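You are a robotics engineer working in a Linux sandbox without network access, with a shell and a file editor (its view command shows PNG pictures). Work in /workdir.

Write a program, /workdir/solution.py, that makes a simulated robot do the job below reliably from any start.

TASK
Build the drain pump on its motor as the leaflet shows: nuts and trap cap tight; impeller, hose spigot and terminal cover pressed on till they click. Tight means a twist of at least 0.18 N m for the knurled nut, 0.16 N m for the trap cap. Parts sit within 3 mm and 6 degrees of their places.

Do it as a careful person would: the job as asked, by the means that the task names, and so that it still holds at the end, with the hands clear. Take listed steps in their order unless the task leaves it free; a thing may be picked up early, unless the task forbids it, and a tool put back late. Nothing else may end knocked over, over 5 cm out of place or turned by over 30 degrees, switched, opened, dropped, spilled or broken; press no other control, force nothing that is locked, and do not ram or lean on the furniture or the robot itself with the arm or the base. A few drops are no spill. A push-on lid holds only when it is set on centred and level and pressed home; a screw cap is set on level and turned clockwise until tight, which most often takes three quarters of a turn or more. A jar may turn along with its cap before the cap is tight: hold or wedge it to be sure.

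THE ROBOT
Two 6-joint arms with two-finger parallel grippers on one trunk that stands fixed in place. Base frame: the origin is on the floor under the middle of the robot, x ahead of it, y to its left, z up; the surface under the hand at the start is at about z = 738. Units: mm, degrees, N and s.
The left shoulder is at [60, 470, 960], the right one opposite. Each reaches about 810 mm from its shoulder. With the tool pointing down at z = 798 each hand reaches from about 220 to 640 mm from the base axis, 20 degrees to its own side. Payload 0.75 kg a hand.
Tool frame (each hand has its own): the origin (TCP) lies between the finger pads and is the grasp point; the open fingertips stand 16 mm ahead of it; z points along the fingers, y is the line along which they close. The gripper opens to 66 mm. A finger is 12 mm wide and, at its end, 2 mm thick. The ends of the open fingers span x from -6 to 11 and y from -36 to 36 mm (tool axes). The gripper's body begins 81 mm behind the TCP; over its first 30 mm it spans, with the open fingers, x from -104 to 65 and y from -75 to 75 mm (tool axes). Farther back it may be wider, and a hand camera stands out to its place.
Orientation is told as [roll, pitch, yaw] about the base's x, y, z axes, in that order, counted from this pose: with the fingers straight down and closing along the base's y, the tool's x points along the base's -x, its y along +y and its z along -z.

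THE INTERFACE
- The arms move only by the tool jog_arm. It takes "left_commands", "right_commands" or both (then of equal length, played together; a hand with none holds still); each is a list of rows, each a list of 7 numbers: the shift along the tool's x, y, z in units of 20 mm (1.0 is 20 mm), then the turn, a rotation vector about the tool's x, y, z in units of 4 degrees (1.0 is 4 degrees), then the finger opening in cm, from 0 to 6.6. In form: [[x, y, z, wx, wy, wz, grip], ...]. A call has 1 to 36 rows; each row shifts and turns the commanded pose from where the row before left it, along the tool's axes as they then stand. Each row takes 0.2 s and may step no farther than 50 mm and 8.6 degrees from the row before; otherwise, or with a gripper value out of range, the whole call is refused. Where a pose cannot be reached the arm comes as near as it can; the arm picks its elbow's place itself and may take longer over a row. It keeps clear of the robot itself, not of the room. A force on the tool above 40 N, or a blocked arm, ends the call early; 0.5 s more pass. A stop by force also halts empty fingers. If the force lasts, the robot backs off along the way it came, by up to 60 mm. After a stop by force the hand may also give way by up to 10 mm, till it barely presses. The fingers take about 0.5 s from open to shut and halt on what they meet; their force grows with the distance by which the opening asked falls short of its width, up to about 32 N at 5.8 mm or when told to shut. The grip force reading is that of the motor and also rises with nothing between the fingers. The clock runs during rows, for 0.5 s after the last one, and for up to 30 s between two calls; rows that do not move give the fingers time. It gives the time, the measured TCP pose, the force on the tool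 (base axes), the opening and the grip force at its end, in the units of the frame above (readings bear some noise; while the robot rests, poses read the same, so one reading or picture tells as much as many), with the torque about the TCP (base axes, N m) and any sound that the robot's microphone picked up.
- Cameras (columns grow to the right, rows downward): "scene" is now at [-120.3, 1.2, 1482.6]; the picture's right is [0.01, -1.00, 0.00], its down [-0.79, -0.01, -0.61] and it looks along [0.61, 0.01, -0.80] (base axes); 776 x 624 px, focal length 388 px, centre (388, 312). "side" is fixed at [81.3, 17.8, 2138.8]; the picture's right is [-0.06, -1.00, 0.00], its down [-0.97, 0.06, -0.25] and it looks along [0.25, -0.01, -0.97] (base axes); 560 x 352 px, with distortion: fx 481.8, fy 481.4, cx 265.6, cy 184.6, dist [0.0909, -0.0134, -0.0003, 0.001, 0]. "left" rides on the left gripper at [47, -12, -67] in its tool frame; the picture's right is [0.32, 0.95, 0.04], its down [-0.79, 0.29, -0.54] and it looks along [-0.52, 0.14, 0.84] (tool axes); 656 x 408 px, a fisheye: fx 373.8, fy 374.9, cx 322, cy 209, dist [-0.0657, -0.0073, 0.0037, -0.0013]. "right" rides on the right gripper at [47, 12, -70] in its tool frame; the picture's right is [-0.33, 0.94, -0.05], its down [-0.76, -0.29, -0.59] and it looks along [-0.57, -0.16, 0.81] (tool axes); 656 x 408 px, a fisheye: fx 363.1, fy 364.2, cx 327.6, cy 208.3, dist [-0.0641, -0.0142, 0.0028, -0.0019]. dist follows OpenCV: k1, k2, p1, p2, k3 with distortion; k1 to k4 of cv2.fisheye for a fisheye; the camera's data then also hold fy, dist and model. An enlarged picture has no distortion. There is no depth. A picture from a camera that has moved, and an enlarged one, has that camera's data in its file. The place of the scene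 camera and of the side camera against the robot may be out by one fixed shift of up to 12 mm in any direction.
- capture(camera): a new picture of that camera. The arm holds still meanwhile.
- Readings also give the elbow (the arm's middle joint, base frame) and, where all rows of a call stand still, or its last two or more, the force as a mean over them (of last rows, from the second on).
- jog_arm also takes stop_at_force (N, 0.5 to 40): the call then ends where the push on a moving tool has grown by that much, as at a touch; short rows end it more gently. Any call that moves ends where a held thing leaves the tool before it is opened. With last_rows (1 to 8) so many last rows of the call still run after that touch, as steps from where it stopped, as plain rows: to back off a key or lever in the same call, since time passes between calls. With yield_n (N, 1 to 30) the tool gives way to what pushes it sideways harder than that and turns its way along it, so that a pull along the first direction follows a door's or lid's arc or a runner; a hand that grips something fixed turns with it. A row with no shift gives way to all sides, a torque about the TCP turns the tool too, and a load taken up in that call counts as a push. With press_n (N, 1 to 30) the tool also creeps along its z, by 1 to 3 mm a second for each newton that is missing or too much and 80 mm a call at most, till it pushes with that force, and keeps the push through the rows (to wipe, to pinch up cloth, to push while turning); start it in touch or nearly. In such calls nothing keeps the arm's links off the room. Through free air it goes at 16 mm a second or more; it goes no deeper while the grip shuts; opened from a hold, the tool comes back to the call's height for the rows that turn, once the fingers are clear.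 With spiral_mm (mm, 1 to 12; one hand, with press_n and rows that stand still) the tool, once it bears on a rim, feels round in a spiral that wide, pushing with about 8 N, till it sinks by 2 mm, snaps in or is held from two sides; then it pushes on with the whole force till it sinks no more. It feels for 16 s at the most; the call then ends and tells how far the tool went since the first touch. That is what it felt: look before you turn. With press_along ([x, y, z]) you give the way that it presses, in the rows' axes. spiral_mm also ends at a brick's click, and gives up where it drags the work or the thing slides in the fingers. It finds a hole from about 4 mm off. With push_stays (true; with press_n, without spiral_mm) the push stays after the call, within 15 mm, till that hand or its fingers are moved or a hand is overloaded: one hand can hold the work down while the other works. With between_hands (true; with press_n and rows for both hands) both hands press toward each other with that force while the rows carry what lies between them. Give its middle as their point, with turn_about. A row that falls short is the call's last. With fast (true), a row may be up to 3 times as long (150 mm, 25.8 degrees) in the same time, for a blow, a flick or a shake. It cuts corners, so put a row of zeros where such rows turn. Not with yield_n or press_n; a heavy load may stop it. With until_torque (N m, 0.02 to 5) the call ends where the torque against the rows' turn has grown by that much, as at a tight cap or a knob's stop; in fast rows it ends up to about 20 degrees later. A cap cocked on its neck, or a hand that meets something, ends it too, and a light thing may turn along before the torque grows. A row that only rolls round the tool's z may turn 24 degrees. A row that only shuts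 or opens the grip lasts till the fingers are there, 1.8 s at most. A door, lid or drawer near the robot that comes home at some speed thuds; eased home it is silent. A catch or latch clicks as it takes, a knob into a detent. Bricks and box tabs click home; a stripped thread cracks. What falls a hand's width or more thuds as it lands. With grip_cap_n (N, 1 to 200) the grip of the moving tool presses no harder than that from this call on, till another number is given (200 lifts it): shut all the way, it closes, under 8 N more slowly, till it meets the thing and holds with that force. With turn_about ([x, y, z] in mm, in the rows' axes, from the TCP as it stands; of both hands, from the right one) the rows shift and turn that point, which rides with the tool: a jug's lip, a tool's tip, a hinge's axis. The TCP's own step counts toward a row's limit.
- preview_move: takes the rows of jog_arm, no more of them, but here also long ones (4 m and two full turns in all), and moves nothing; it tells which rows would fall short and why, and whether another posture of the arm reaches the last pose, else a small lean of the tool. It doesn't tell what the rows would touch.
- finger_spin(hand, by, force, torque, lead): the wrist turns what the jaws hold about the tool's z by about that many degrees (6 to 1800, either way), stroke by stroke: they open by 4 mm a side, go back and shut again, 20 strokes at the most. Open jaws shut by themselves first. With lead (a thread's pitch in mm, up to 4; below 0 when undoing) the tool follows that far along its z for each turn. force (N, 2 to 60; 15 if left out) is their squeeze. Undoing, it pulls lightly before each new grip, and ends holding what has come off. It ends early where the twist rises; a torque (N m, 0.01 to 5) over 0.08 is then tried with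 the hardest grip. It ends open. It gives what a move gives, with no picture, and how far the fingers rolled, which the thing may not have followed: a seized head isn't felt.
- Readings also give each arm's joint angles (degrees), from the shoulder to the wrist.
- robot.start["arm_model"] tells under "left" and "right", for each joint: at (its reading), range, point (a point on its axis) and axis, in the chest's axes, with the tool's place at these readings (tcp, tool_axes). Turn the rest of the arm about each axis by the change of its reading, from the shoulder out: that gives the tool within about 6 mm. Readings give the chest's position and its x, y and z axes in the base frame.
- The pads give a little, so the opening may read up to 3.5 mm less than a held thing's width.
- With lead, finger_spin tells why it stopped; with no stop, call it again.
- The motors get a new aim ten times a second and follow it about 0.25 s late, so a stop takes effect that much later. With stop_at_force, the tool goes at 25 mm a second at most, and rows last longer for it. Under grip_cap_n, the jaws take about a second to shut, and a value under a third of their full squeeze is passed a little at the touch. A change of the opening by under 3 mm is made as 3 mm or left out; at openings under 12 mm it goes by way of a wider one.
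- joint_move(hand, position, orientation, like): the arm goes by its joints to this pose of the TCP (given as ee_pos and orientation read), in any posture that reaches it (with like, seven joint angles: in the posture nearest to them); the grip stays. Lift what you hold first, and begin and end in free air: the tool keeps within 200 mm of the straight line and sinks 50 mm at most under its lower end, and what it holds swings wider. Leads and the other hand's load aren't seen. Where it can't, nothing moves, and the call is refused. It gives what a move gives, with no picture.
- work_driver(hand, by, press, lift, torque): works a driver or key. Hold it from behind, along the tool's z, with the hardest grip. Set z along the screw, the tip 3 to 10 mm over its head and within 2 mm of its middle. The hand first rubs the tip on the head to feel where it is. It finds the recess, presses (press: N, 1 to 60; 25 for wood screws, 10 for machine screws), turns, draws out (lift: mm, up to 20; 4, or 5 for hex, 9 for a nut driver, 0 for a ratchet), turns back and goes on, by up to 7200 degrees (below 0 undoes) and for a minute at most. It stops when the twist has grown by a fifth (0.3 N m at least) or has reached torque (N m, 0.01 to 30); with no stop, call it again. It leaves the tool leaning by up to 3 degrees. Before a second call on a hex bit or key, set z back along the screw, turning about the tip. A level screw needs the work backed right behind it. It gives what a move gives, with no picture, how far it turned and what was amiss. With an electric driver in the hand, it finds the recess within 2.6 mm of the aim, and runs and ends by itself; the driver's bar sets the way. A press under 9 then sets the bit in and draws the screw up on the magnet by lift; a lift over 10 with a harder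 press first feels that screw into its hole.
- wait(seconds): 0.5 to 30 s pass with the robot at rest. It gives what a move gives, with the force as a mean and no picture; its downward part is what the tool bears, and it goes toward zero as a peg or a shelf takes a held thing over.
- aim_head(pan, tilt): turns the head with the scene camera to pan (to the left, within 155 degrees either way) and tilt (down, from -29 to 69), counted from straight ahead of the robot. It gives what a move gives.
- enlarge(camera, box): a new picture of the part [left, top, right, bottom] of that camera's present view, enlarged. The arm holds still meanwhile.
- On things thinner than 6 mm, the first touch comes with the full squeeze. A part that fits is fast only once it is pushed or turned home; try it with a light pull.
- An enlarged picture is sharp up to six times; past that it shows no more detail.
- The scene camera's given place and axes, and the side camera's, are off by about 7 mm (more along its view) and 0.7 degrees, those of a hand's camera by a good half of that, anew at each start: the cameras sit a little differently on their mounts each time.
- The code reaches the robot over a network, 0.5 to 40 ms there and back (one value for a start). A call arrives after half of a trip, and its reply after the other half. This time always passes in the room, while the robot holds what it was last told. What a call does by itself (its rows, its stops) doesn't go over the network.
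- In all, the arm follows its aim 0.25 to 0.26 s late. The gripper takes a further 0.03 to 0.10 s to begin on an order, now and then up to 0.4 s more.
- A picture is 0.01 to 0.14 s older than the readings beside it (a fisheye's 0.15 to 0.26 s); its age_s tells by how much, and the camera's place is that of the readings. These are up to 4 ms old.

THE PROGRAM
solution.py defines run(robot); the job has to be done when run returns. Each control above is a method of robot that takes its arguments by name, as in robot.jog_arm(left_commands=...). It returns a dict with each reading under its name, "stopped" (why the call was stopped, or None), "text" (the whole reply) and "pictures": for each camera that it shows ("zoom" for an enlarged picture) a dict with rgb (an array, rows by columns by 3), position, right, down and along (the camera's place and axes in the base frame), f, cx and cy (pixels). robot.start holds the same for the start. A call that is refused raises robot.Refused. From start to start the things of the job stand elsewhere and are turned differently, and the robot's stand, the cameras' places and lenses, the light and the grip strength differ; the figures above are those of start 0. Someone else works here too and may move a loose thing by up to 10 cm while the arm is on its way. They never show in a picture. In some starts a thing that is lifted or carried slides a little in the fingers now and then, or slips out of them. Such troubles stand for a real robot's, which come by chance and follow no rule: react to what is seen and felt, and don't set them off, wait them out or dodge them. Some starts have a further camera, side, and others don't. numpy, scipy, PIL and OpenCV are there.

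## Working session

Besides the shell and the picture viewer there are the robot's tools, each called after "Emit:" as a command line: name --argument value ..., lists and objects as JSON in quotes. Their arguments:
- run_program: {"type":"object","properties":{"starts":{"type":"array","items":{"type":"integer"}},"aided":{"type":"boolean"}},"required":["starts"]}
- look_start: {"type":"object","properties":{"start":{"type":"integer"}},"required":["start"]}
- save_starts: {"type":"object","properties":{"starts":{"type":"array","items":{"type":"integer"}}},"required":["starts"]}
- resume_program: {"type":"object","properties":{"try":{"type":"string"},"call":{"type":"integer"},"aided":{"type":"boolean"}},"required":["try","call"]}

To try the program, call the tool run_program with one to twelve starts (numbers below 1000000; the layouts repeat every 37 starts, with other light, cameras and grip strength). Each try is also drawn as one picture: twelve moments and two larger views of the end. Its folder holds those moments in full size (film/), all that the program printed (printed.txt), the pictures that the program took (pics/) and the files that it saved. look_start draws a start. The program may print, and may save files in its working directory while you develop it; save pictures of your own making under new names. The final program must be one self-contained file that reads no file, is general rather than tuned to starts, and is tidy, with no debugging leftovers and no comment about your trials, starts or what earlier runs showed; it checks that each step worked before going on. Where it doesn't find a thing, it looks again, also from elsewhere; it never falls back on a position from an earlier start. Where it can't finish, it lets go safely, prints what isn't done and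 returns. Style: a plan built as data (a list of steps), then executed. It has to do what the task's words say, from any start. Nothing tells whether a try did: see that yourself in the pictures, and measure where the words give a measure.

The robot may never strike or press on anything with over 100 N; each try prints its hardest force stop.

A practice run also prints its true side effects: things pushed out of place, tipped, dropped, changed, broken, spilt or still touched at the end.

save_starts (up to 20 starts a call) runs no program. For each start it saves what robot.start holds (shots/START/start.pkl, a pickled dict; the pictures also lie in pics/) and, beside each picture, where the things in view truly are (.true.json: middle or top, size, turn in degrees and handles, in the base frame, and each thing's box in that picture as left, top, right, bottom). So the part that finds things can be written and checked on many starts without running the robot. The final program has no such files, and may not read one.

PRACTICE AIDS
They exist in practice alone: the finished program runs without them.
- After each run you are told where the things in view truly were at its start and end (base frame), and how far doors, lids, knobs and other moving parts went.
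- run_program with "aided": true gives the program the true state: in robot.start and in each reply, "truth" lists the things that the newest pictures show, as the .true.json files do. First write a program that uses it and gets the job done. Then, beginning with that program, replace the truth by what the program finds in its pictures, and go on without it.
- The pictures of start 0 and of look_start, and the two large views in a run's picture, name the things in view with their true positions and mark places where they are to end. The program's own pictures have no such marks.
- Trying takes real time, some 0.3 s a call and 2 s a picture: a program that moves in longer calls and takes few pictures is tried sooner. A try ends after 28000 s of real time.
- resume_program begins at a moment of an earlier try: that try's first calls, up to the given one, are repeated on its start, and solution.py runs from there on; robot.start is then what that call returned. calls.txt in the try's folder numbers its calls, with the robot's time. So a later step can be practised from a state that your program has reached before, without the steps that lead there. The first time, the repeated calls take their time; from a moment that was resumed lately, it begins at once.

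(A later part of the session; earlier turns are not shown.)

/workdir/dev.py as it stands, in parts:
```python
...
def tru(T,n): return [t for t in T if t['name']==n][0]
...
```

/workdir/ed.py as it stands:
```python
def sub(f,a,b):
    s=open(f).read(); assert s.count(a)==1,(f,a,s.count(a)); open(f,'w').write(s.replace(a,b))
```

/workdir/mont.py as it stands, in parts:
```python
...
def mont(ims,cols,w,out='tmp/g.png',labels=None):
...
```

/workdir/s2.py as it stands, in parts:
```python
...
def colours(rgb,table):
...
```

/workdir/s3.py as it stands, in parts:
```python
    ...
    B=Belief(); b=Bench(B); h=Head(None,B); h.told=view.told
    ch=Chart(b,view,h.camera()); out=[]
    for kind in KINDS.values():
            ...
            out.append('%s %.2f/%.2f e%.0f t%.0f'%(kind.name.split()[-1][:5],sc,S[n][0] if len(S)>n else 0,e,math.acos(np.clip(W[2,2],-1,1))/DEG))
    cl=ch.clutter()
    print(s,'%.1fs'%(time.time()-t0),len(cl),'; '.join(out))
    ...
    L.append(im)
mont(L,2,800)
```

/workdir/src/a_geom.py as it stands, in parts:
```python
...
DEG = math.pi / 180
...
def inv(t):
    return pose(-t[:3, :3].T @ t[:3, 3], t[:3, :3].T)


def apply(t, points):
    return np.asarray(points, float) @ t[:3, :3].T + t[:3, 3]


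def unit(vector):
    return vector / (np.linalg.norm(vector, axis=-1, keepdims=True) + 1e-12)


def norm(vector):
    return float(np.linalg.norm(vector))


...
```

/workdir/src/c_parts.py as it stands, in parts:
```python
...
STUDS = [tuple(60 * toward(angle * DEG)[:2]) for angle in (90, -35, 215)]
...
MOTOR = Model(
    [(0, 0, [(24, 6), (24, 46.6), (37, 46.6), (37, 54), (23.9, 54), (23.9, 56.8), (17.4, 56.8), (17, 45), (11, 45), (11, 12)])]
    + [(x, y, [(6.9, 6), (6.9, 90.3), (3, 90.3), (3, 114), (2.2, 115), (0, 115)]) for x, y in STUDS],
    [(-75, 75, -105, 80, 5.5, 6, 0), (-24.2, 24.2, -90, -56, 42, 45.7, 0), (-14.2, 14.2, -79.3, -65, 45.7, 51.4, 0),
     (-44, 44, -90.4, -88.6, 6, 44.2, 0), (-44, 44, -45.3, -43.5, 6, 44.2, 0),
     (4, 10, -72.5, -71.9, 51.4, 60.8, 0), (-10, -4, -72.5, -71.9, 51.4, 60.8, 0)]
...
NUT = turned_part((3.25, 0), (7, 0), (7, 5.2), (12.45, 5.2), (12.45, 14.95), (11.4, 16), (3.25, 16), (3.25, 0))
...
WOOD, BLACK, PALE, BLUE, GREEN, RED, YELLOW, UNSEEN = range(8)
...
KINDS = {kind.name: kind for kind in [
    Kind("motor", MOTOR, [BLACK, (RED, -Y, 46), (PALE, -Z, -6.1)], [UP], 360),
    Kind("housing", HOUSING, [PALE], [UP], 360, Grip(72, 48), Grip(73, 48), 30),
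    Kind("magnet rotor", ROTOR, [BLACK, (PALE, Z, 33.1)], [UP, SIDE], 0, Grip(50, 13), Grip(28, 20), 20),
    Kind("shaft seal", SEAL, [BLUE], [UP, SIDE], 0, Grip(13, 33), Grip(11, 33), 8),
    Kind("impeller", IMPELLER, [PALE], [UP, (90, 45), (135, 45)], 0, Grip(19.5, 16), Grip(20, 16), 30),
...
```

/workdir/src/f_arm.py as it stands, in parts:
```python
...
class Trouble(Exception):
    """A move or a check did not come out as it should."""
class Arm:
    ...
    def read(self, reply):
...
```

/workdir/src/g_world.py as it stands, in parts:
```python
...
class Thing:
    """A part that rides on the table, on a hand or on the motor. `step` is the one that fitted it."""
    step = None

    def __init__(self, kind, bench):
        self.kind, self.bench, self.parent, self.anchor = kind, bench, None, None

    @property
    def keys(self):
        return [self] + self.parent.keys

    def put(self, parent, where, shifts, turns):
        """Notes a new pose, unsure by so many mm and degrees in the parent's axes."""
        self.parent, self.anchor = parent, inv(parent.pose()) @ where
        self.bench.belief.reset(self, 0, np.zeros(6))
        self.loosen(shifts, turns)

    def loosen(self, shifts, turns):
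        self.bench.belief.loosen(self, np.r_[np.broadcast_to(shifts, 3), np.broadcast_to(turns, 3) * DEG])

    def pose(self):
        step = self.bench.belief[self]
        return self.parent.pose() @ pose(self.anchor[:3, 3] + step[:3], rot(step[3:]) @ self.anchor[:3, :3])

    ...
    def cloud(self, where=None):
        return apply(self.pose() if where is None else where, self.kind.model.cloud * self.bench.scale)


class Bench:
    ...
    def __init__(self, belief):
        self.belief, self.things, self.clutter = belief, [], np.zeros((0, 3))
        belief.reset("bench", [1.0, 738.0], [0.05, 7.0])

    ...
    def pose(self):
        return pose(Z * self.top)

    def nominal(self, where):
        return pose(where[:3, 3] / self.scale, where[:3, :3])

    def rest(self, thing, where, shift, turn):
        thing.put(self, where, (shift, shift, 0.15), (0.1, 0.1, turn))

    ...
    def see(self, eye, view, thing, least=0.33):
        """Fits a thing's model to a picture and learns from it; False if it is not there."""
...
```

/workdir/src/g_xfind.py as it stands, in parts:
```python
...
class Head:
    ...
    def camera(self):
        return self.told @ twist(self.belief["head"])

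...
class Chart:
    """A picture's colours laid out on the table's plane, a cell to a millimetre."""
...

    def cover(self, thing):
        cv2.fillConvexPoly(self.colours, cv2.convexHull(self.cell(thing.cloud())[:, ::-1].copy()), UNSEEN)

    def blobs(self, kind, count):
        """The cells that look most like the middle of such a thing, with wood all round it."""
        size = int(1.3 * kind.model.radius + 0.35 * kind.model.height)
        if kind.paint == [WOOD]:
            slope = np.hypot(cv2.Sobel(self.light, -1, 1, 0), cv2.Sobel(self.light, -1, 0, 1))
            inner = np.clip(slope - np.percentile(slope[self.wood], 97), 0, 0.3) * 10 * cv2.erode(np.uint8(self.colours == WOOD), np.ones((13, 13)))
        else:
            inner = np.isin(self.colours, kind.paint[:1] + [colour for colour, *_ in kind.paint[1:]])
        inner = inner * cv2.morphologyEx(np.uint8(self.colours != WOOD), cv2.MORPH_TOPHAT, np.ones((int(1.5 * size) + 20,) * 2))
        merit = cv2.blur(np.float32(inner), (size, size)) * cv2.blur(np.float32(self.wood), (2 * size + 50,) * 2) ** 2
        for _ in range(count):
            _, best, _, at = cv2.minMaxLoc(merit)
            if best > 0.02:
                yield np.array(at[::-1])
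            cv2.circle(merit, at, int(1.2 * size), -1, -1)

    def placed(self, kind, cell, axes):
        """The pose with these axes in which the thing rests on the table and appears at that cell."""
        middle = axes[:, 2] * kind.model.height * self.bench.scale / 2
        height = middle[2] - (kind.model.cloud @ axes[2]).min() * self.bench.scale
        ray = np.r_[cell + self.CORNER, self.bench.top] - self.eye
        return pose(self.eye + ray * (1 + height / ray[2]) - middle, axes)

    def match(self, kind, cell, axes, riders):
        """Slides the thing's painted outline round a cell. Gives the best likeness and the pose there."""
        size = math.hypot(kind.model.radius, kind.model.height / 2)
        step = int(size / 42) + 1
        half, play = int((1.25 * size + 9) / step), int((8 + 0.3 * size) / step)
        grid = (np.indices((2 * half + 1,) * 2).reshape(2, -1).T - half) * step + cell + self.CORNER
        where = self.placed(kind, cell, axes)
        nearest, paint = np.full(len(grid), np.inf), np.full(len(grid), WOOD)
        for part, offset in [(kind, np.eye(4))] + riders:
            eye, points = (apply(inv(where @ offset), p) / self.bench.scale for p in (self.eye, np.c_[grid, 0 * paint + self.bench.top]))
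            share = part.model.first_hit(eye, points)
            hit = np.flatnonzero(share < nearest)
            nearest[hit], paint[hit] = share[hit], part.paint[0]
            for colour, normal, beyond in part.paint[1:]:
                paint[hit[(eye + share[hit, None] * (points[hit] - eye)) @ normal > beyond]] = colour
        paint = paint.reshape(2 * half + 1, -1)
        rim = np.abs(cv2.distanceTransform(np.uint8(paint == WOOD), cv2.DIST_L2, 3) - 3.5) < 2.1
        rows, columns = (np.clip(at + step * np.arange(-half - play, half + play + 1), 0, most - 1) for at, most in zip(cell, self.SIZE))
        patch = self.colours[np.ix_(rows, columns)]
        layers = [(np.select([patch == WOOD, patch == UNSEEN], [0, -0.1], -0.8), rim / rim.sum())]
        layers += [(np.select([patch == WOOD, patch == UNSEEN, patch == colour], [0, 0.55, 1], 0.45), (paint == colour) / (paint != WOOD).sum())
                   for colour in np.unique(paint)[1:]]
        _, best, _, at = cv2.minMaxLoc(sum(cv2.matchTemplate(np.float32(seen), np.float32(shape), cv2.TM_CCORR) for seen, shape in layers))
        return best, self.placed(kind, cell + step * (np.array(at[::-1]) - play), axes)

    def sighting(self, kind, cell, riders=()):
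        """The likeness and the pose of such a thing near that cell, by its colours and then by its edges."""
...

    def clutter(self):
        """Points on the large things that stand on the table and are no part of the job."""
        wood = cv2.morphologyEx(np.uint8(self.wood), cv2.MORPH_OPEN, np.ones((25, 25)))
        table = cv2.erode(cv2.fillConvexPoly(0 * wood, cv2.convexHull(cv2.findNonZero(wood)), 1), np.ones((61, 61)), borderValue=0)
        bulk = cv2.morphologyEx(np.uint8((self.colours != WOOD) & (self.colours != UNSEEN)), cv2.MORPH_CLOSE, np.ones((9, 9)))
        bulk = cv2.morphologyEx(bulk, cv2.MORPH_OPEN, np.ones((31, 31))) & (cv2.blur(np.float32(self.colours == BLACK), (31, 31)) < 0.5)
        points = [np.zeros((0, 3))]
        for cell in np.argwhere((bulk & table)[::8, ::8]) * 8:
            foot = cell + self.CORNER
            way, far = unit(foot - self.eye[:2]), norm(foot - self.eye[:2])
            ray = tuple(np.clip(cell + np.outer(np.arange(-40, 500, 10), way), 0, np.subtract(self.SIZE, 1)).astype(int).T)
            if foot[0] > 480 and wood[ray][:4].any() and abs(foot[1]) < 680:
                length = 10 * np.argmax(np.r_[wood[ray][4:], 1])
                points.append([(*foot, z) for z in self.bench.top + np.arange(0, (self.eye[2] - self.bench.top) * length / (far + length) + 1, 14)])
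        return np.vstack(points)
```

View /workdir/tmp/g.png

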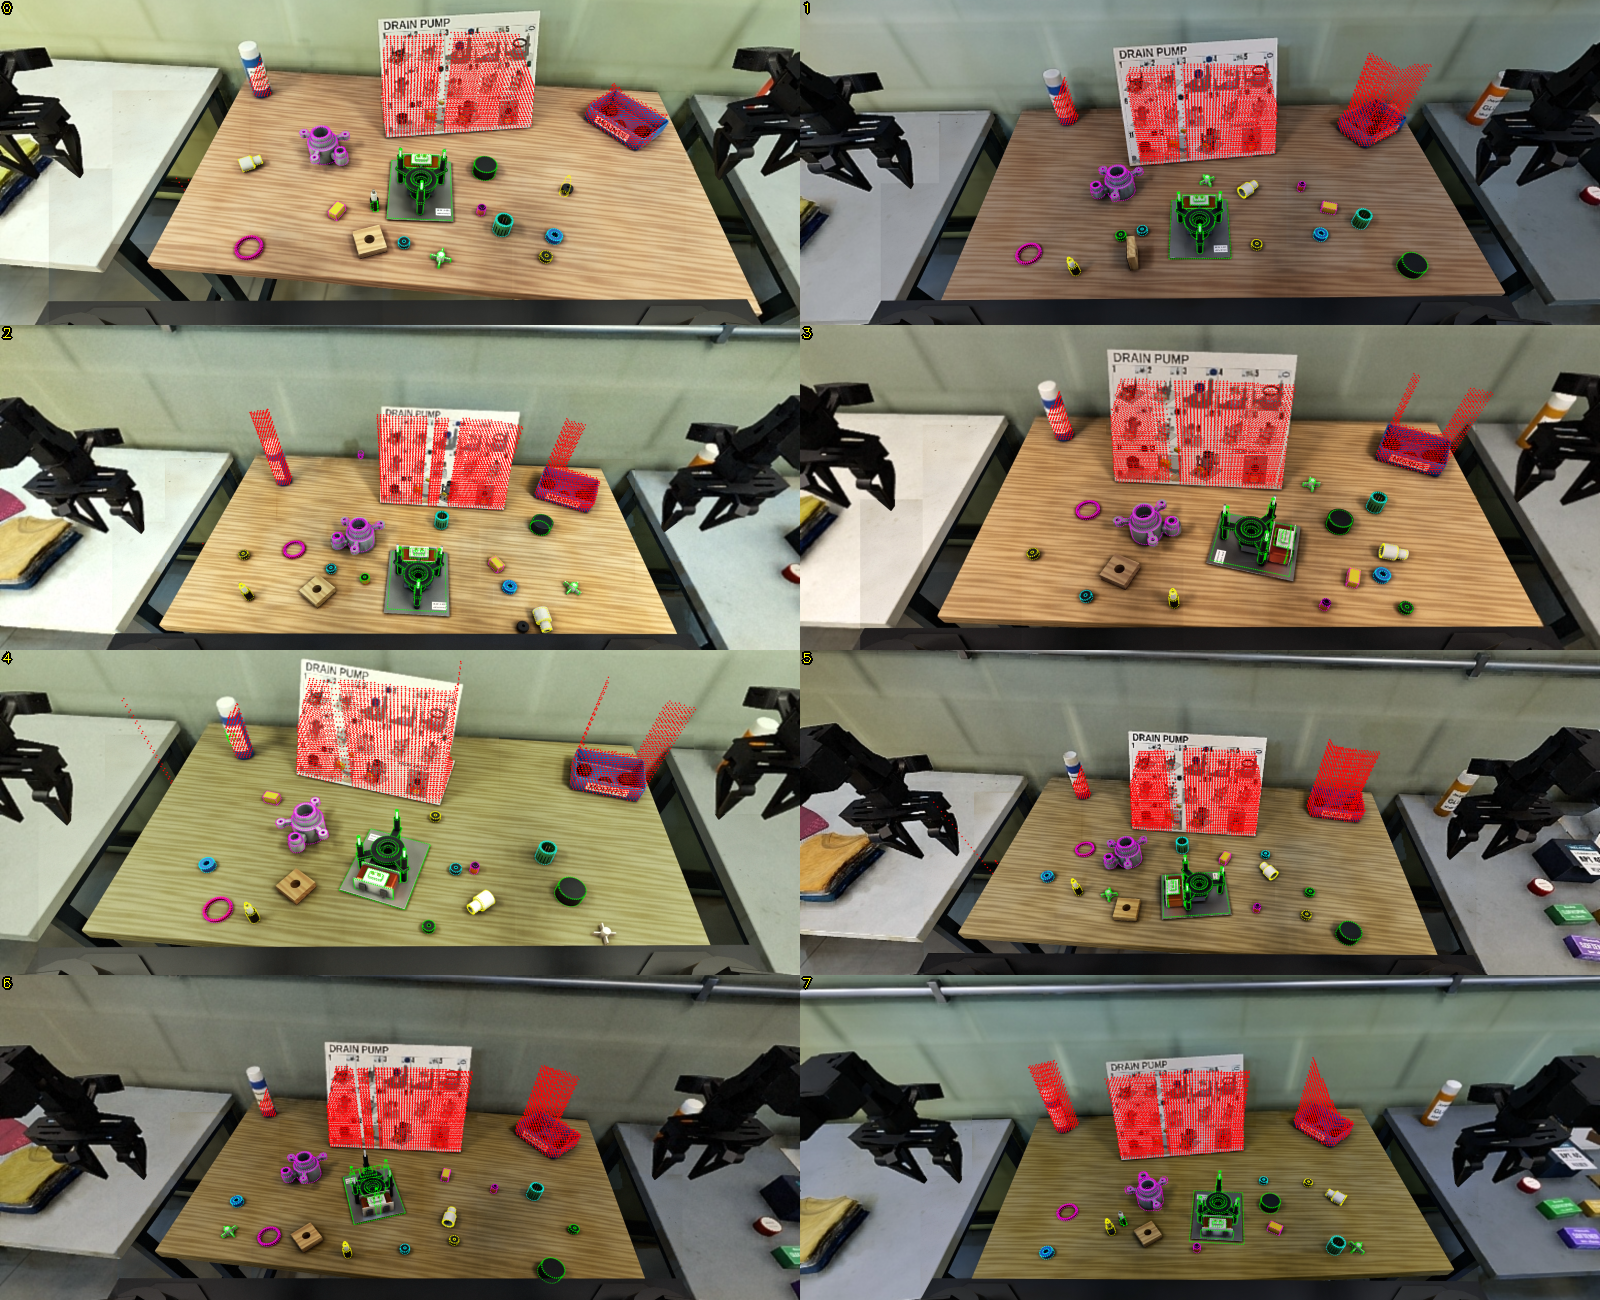

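```bash
cd /workdir && python - <<'E'
from ed import sub
f='src/g_xfind.py'
s=open(f).read()
a=s.index('    def cover(self'); b=s.index('    def placed(self')
s=s[:a]+'''    def cover(self, thing):
        points = self.cell(thing.cloud())[:, ::-1].copy()
        outline = cv2.fillConvexPoly(0 * self.colours, cv2.convexHull(points), 1)
        near = cv2.polylines(0 * outline, list(np.stack([points, points], 1)), False, 1, 40 if thing.kind.model is MOTOR else 26)
        holes = outline - near & (self.colours != WOOD)
        self.colours[(cv2.dilate(outline & near | holes * (thing.kind.model is not MOTOR), np.ones((5, 5))) > 0) & ~self.wood] = UNSEEN

    def shows(self, thing):
        cells = np.clip(self.cell(thing.cloud()), 0, np.subtract(self.SIZE, 1))
        return np.mean(self.colours[tuple(cells.T)] != UNSEEN) > 0.75

    def blobs(self, kind, count):
        """The cells that look most like the middle of such a thing, with wood all round it."""
        size = int(1.3 * kind.model.radius + 0.35 * kind.model.height)
        if kind.paint == [WOOD]:
            slope = np.hypot(cv2.Sobel(self.light, -1, 1, 0), cv2.Sobel(self.light, -1, 0, 1))
            inner = np.clip(slope - np.percentile(slope[self.wood], 97), 0, 0.3) * 10 * cv2.erode(np.uint8(self.wood), np.ones((15, 15)))
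        else:
            inner = np.isin(self.colours, kind.paint[:1] + [colour for colour, *_ in kind.paint[1:]])
            inner = inner * cv2.morphologyEx(np.uint8(~self.wood), cv2.MORPH_TOPHAT, np.ones((int(1.5 * size) + 20,) * 2))
        mass = cv2.blur(cv2.blur(np.float32(inner), (size, size)), (size, size))
        peaks = np.argwhere((mass > 0.04) & (mass >= cv2.dilate(mass, np.ones((size // 2 | 1,) * 2))))
        merit = (mass * cv2.blur(np.float32(self.wood), (2 * size + 50,) * 2) ** 2)[tuple(peaks.T)]
        return [peaks[i] for i in np.argsort(-merit)[:count] if merit[i] > 0.015]

'''+s[b:]
a=s.index('    def clutter(self')
s=s[:a]+'''    def clutter(self):
        """Points on the fronts of the large things that stand on the table and are no part of the job."""
        wood = cv2.morphologyEx(np.uint8(self.wood), cv2.MORPH_OPEN, np.ones((25, 25)))
        table = cv2.erode(cv2.fillConvexPoly(0 * wood, cv2.convexHull(cv2.findNonZero(wood)), 1), np.ones((81, 81)), borderValue=0)
        bulk = cv2.morphologyEx(np.uint8(~self.wood & (self.colours != UNSEEN)), cv2.MORPH_CLOSE, np.ones((9, 9)))
        bulk = cv2.morphologyEx(bulk, cv2.MORPH_OPEN, np.ones((25, 25))) & (cv2.blur(np.float32(self.colours == BLACK), (61, 61)) < 0.35)
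        points = [np.zeros((0, 3))]
        for cell in np.argwhere((bulk & table)[::12, ::12]) * 12:
            foot = cell + self.CORNER
            way, far = unit(foot - self.eye[:2]), norm(foot - self.eye[:2])
            ray = tuple(np.clip(cell + np.outer(np.arange(-30, 620, 10), way), 0, np.subtract(self.SIZE, 1)).astype(int).T)
            if foot[0] > 480 and abs(foot[1]) < 660 and not bulk[ray][:3].all():
                length = 10 * np.argmax(np.r_[(wood & table)[ray][3:], 1])
                points.append([(*foot, z) for z in self.bench.top + np.arange(0, (self.eye[2] - self.bench.top) * length / (far + length) + 9, 18)])
        return np.vstack(points)


def take_stock(bench, eye, view):
    """Checks the known things against a picture, forgets those that are gone and looks for all that are missing."""
    chart, motor = Chart(bench, view, eye.camera()), bench.motor
    if motor.parent:
        motor.loosen((2, 2, 0), (0, 0, 1))
    if not motor.parent or chart.shows(motor) and not bench.see(eye, view, motor, 0.4):
        riders = [(thing.kind, inv(motor.pose()) @ thing.pose()) for thing in bench.things if thing.parent is motor]
        score, where = max([(0, None)] + [chart.sighting(motor.kind, cell, riders) for cell in chart.blobs(motor.kind, 3)], key=lambda found: found[0])
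        if score > 1.1:
            bench.rest(motor, where, 30, 5)
        if score <= 1.1 or not bench.see(eye, view, motor):
            raise Trouble("the motor is not in sight")
        chart = Chart(bench, view, eye.camera())
    for thing in sorted(bench.things, key=lambda thing: (thing.loose, -thing.kind.model.radius)):
        if thing.loose and chart.shows(thing) and not bench.see(eye, view, thing, 0.4):
            bench.things.remove(thing)
        else:
            chart.cover(thing)
    sightings = [(*chart.sighting(kind, cell), kind) for kind in KINDS.values() if bench.missing(kind)
                 for cell in chart.blobs(kind, 5 + 2 * bench.missing(kind))]
    for score, where, kind in sorted(sightings, key=lambda found: -found[0]):
        middle = apply(where, Z * kind.model.height / 2) if score > 1.2 and bench.missing(kind) else None
        if middle is not None and all(norm(middle - thing.middle()) > 10 + thing.kind.model.radius / 2 + kind.model.radius / 2 for thing in bench.things):
            thing = Thing(kind, bench)
            bench.things.append(thing)
            bench.rest(thing, where, 25, 6)
            bench.see(eye, view, thing)
            chart.cover(thing)
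            log("found", kind.name, score, thing.middle(), math.acos(np.clip(where[2, 2], -1, 1)) / DEG)  # dev
    return chart
'''
open(f,'w').write(s)
sub(f,"int((8 + 0.3 * size) / step)","int((12 + 0.35 * size) / step)")
f='src/g_world.py'
sub(f,'''    def put(self, parent''','''    @property
    def loose(self):
        return self.parent is self.bench and self is not self.bench.motor

    def put(self, parent''')
sub(f,'''        self.belief, self.things, self.clutter = belief, [], np.zeros((0, 3))
''','''        self.motor = Thing(KINDS["motor"], self)
        self.belief, self.things, self.clutter = belief, [self.motor], np.zeros((0, 3))
''')
sub(f,'''    def nominal(self''','''    def missing(self, kind):
        return (len(STUDS) if kind.model is NUT else 1) - sum(thing.kind is kind for thing in self.things)

    def nominal(self''')
s=open('s3.py').read()
a=s.index('    ch=Chart'); b=s.index('    cl=ch')
s=s[:a]+'''    out=[]; SC={}
    def log(_,n,sc,*a): SC[len(b.things)-1]=sc
    ch=take_stock(b,h,view)
    for i,th in enumerate(b.things):
        e=min(norm((th.middle()-t['centre'])[:2]) for t in T if t['name'].replace('pump ','')==th.kind.name); t=math.acos(np.clip(th.pose()[2,2],-1,1))/DEG
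        if e>30 or SC.get(i,2)<1.45 or abs(t-th.kind.postures[0][0])>5: out.append('%s %.2f e%.0f t%.0f'%(th.kind.name.split()[-1][:5],SC.get(i,0),e,t))
    out+=[k.name+' MISSING' for k in KINDS.values() if b.missing(k)]+['scale %.3f/%.3f'%(b.scale,tru(T,'pump motor')['size'][1]/185)]
'''+s[b:]
open('s3.py','w').write(s)
E
python s3.py
```

```text
0 12.7s 2095 spigo 1.43 e8 t90; magnet rotor MISSING; scale 1.026/1.016
1 10.7s 2623 block 1.32 e13 t90; housing MISSING; scale 0.976/0.957
2 10.8s 2380 cover 1.50 e7 t90; spigo 1.42 e5 t90; housi 1.42 e13 t0; impel 1.37 e5 t0; block 1.34 e4 t0; knurled nut MISSING; scale 1.090/1.081
3 11.1s 3036 housi 1.44 e14 t0; block 1.34 e3 t0; scale 1.075/1.059
4 10.9s 2443 block 1.36 e9 t0; impeller MISSING; scale 0.988/0.984
5 11.2s 2649 block 1.42 e10 t0; impel 1.39 e10 t0; scale 1.045/1.032
7 11.2s 2548 scale 1.011/0.995
9 11.8s 2432 block 1.42 e12 t0; scale 0.941/0.941
```

```bash
cd /workdir && cat >> s3.py <<'E'
E
python - <<'E'
s=open('s3.py').read()
s=s.replace("    cl=ch.clutter()","""    for k in KINDS.values():
        if b.missing(k):
            t=max([t for t in T if t['name'].replace('pump ','')==k.name],key=lambda t:min(norm(o.middle()-t['centre']) for o in b.things))
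            c=ch.cell(np.array(t['centre'])); print('   ',k.name,c,[(tuple(q-c),round(ch.sighting(k,q)[0],2)) for q in ch.blobs(k,30) if norm(q-c)<80],ch.sighting(k,c)[0])
            M.append(np.array([(90,130,160),(0,0,0),(235,235,235),(255,60,0),(0,170,0),(0,0,255),(0,240,255),(120,0,120)],np.uint8)[np.pad(ch.colours,100)[c[0]:c[0]+200,c[1]:c[1]+200]][::-1,::-1].copy())
    cl=ch.clutter()""").replace("L=[]","L=[];M=[]").replace("mont(L,2,800)","mont(M,4,300) if M else mont(L,2,800)").replace("tuple(q-c)","q-c")
open('s3.py','w').write(s)
E
python s3.py 0 1 2 4
```

```text
    magnet rotor [329 836] [(array([-5,  5]), 1.59)] 1.5800871849060059
0 12.3s 2095 spigo 1.43 e8 t90; magnet rotor MISSING; scale 1.026/1.016
    housing [ 419 1002] [] 1.5021465420722961
1 11.1s 2623 block 1.32 e13 t90; housing MISSING; scale 0.976/0.957
    knurled nut [ 87 486] [] 1.6857840418815613
2 11.1s 2380 cover 1.50 e7 t90; spigo 1.42 e5 t90; housi 1.42 e13 t0; impel 1.37 e5 t0; block 1.34 e4 t0; knurled nut MISSING; scale 1.090/1.081
    impeller [ 99 366] [(array([9, 6]), 1.19)] 1.1907471418380737
4 11.6s 2443 block 1.36 e9 t0; impeller MISSING; scale 0.988/0.984
```

View /workdir/tmp/g.png

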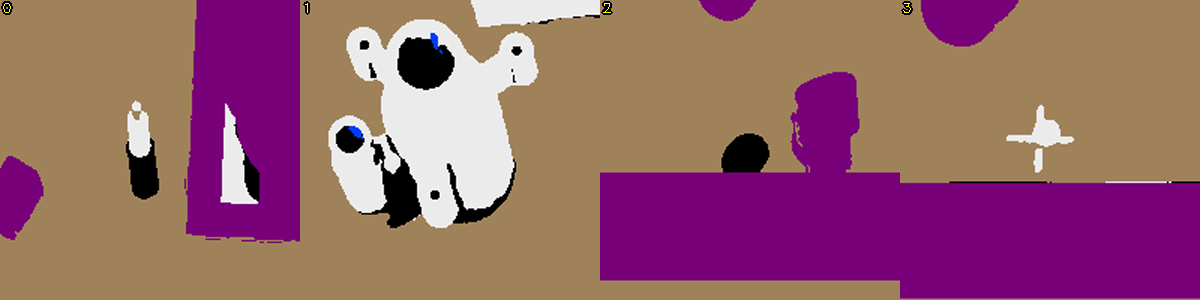

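```bash
cd /workdir && python - <<'E'
from ed import sub
f='src/g_xfind.py'
s=open(f).read()
a=s.index('    def cover(self'); b=s.index('    def blobs(self')
s=s[:a]+'''    def cover(self, thing):
        outline = cv2.convexHull(self.cell(thing.cloud())[:, ::-1].copy())
        self.colours[(cv2.dilate(cv2.fillConvexPoly(0 * self.colours, outline, 1), np.ones((5, 5))) > 0) & ~self.wood] = UNSEEN

    def shows(self, points):
        """The share of these points that are in open view."""
        cells = np.clip(self.cell(points), 0, np.subtract(self.SIZE, 1))
        return np.mean(self.colours[tuple(cells.T)] != UNSEEN)

'''+s[b:]
a=s.index('        peaks = np.argwhere'); b=s.index('    def placed(self')
s=s[:a]+'''        _, _, boxes, middles = cv2.connectedComponentsWithStats(cv2.dilate(np.uint8(inner > 0), np.ones((5, 5))))
        cells = [*np.argwhere((mass > 0.04) & (mass >= cv2.dilate(mass, np.ones((size // 2 | 1,) * 2)))),
                 *middles[(boxes[:, 2:4].max(1) > 0.6 * size) & (boxes[:, 2:4].max(1) < 2.6 * size), ::-1].astype(int)]
        merit, found = mass * cv2.blur(np.float32(self.wood), (2 * size + 50,) * 2) ** 2, []
        for cell in sorted(cells, key=lambda cell: -merit[tuple(cell)]):
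            if merit[tuple(cell)] > 0.012 and all(norm(cell - other) > size / 3 for other in found):
                found.append(cell)
        return found[:count]

'''+s[b:]
open(f,'w').write(s)
sub(f,"chart.shows(motor) and","chart.shows(motor.cloud()) > 0.75 and")
sub(f,"chart.shows(thing) and","chart.shows(thing.cloud()) > 0.75 and")
sub(f,'''        middle = apply(where, Z * kind.model.height / 2) if score > 1.2 and bench.missing(kind) else None
        if middle is not None and all(norm(middle - thing.middle()) > 10 + thing.kind.model.radius / 2 + kind.model.radius / 2 for thing in bench.things):
''','''        if score > 1.12 and bench.missing(kind) and chart.shows(apply(where, kind.model.cloud)) > (0.3 if score > 1.45 else 0.7):
''')
sub(f,"(int(1.5 * size) + 20,) * 2","(int(1.5 * size) + 20 | 1,) * 2")
E
python s3.py
```

```text
    magnet rotor [329 836] [(array([-5,  5]), 1.59)] 1.5827848315238953
0 12.7s 2095 spigo 1.42 e8 t90; magnet rotor MISSING; scale 1.026/1.016
    housing [ 419 1002] [] 1.5017653703689575
1 10.7s 2623 block 1.32 e13 t90; housing MISSING; scale 0.976/0.957
    knurled nut [ 87 486] [(array([-3,  2]), 1.69)] 1.6857289671897888
2 11.1s 2380 cover 1.50 e7 t90; spigo 1.42 e5 t90; housi 1.41 e13 t0; impel 1.37 e5 t0; block 1.34 e4 t0; knurled nut MISSING; scale 1.090/1.081
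3 11.7s 3036 housi 1.44 e14 t0; block 1.36 e3 t0; scale 1.075/1.059
4 12.8s 2443 block 1.36 e9 t0; impel 1.18 e10 t0; scale 0.988/0.984
5 12.7s 2649 housi 1.44 e24 t0; block 1.42 e10 t0; impel 1.39 e10 t0; scale 1.045/1.032
7 11.4s 2548 scale 1.011/0.995
9 11.6s 2432 block 1.42 e12 t0; scale 0.941/0.941
```

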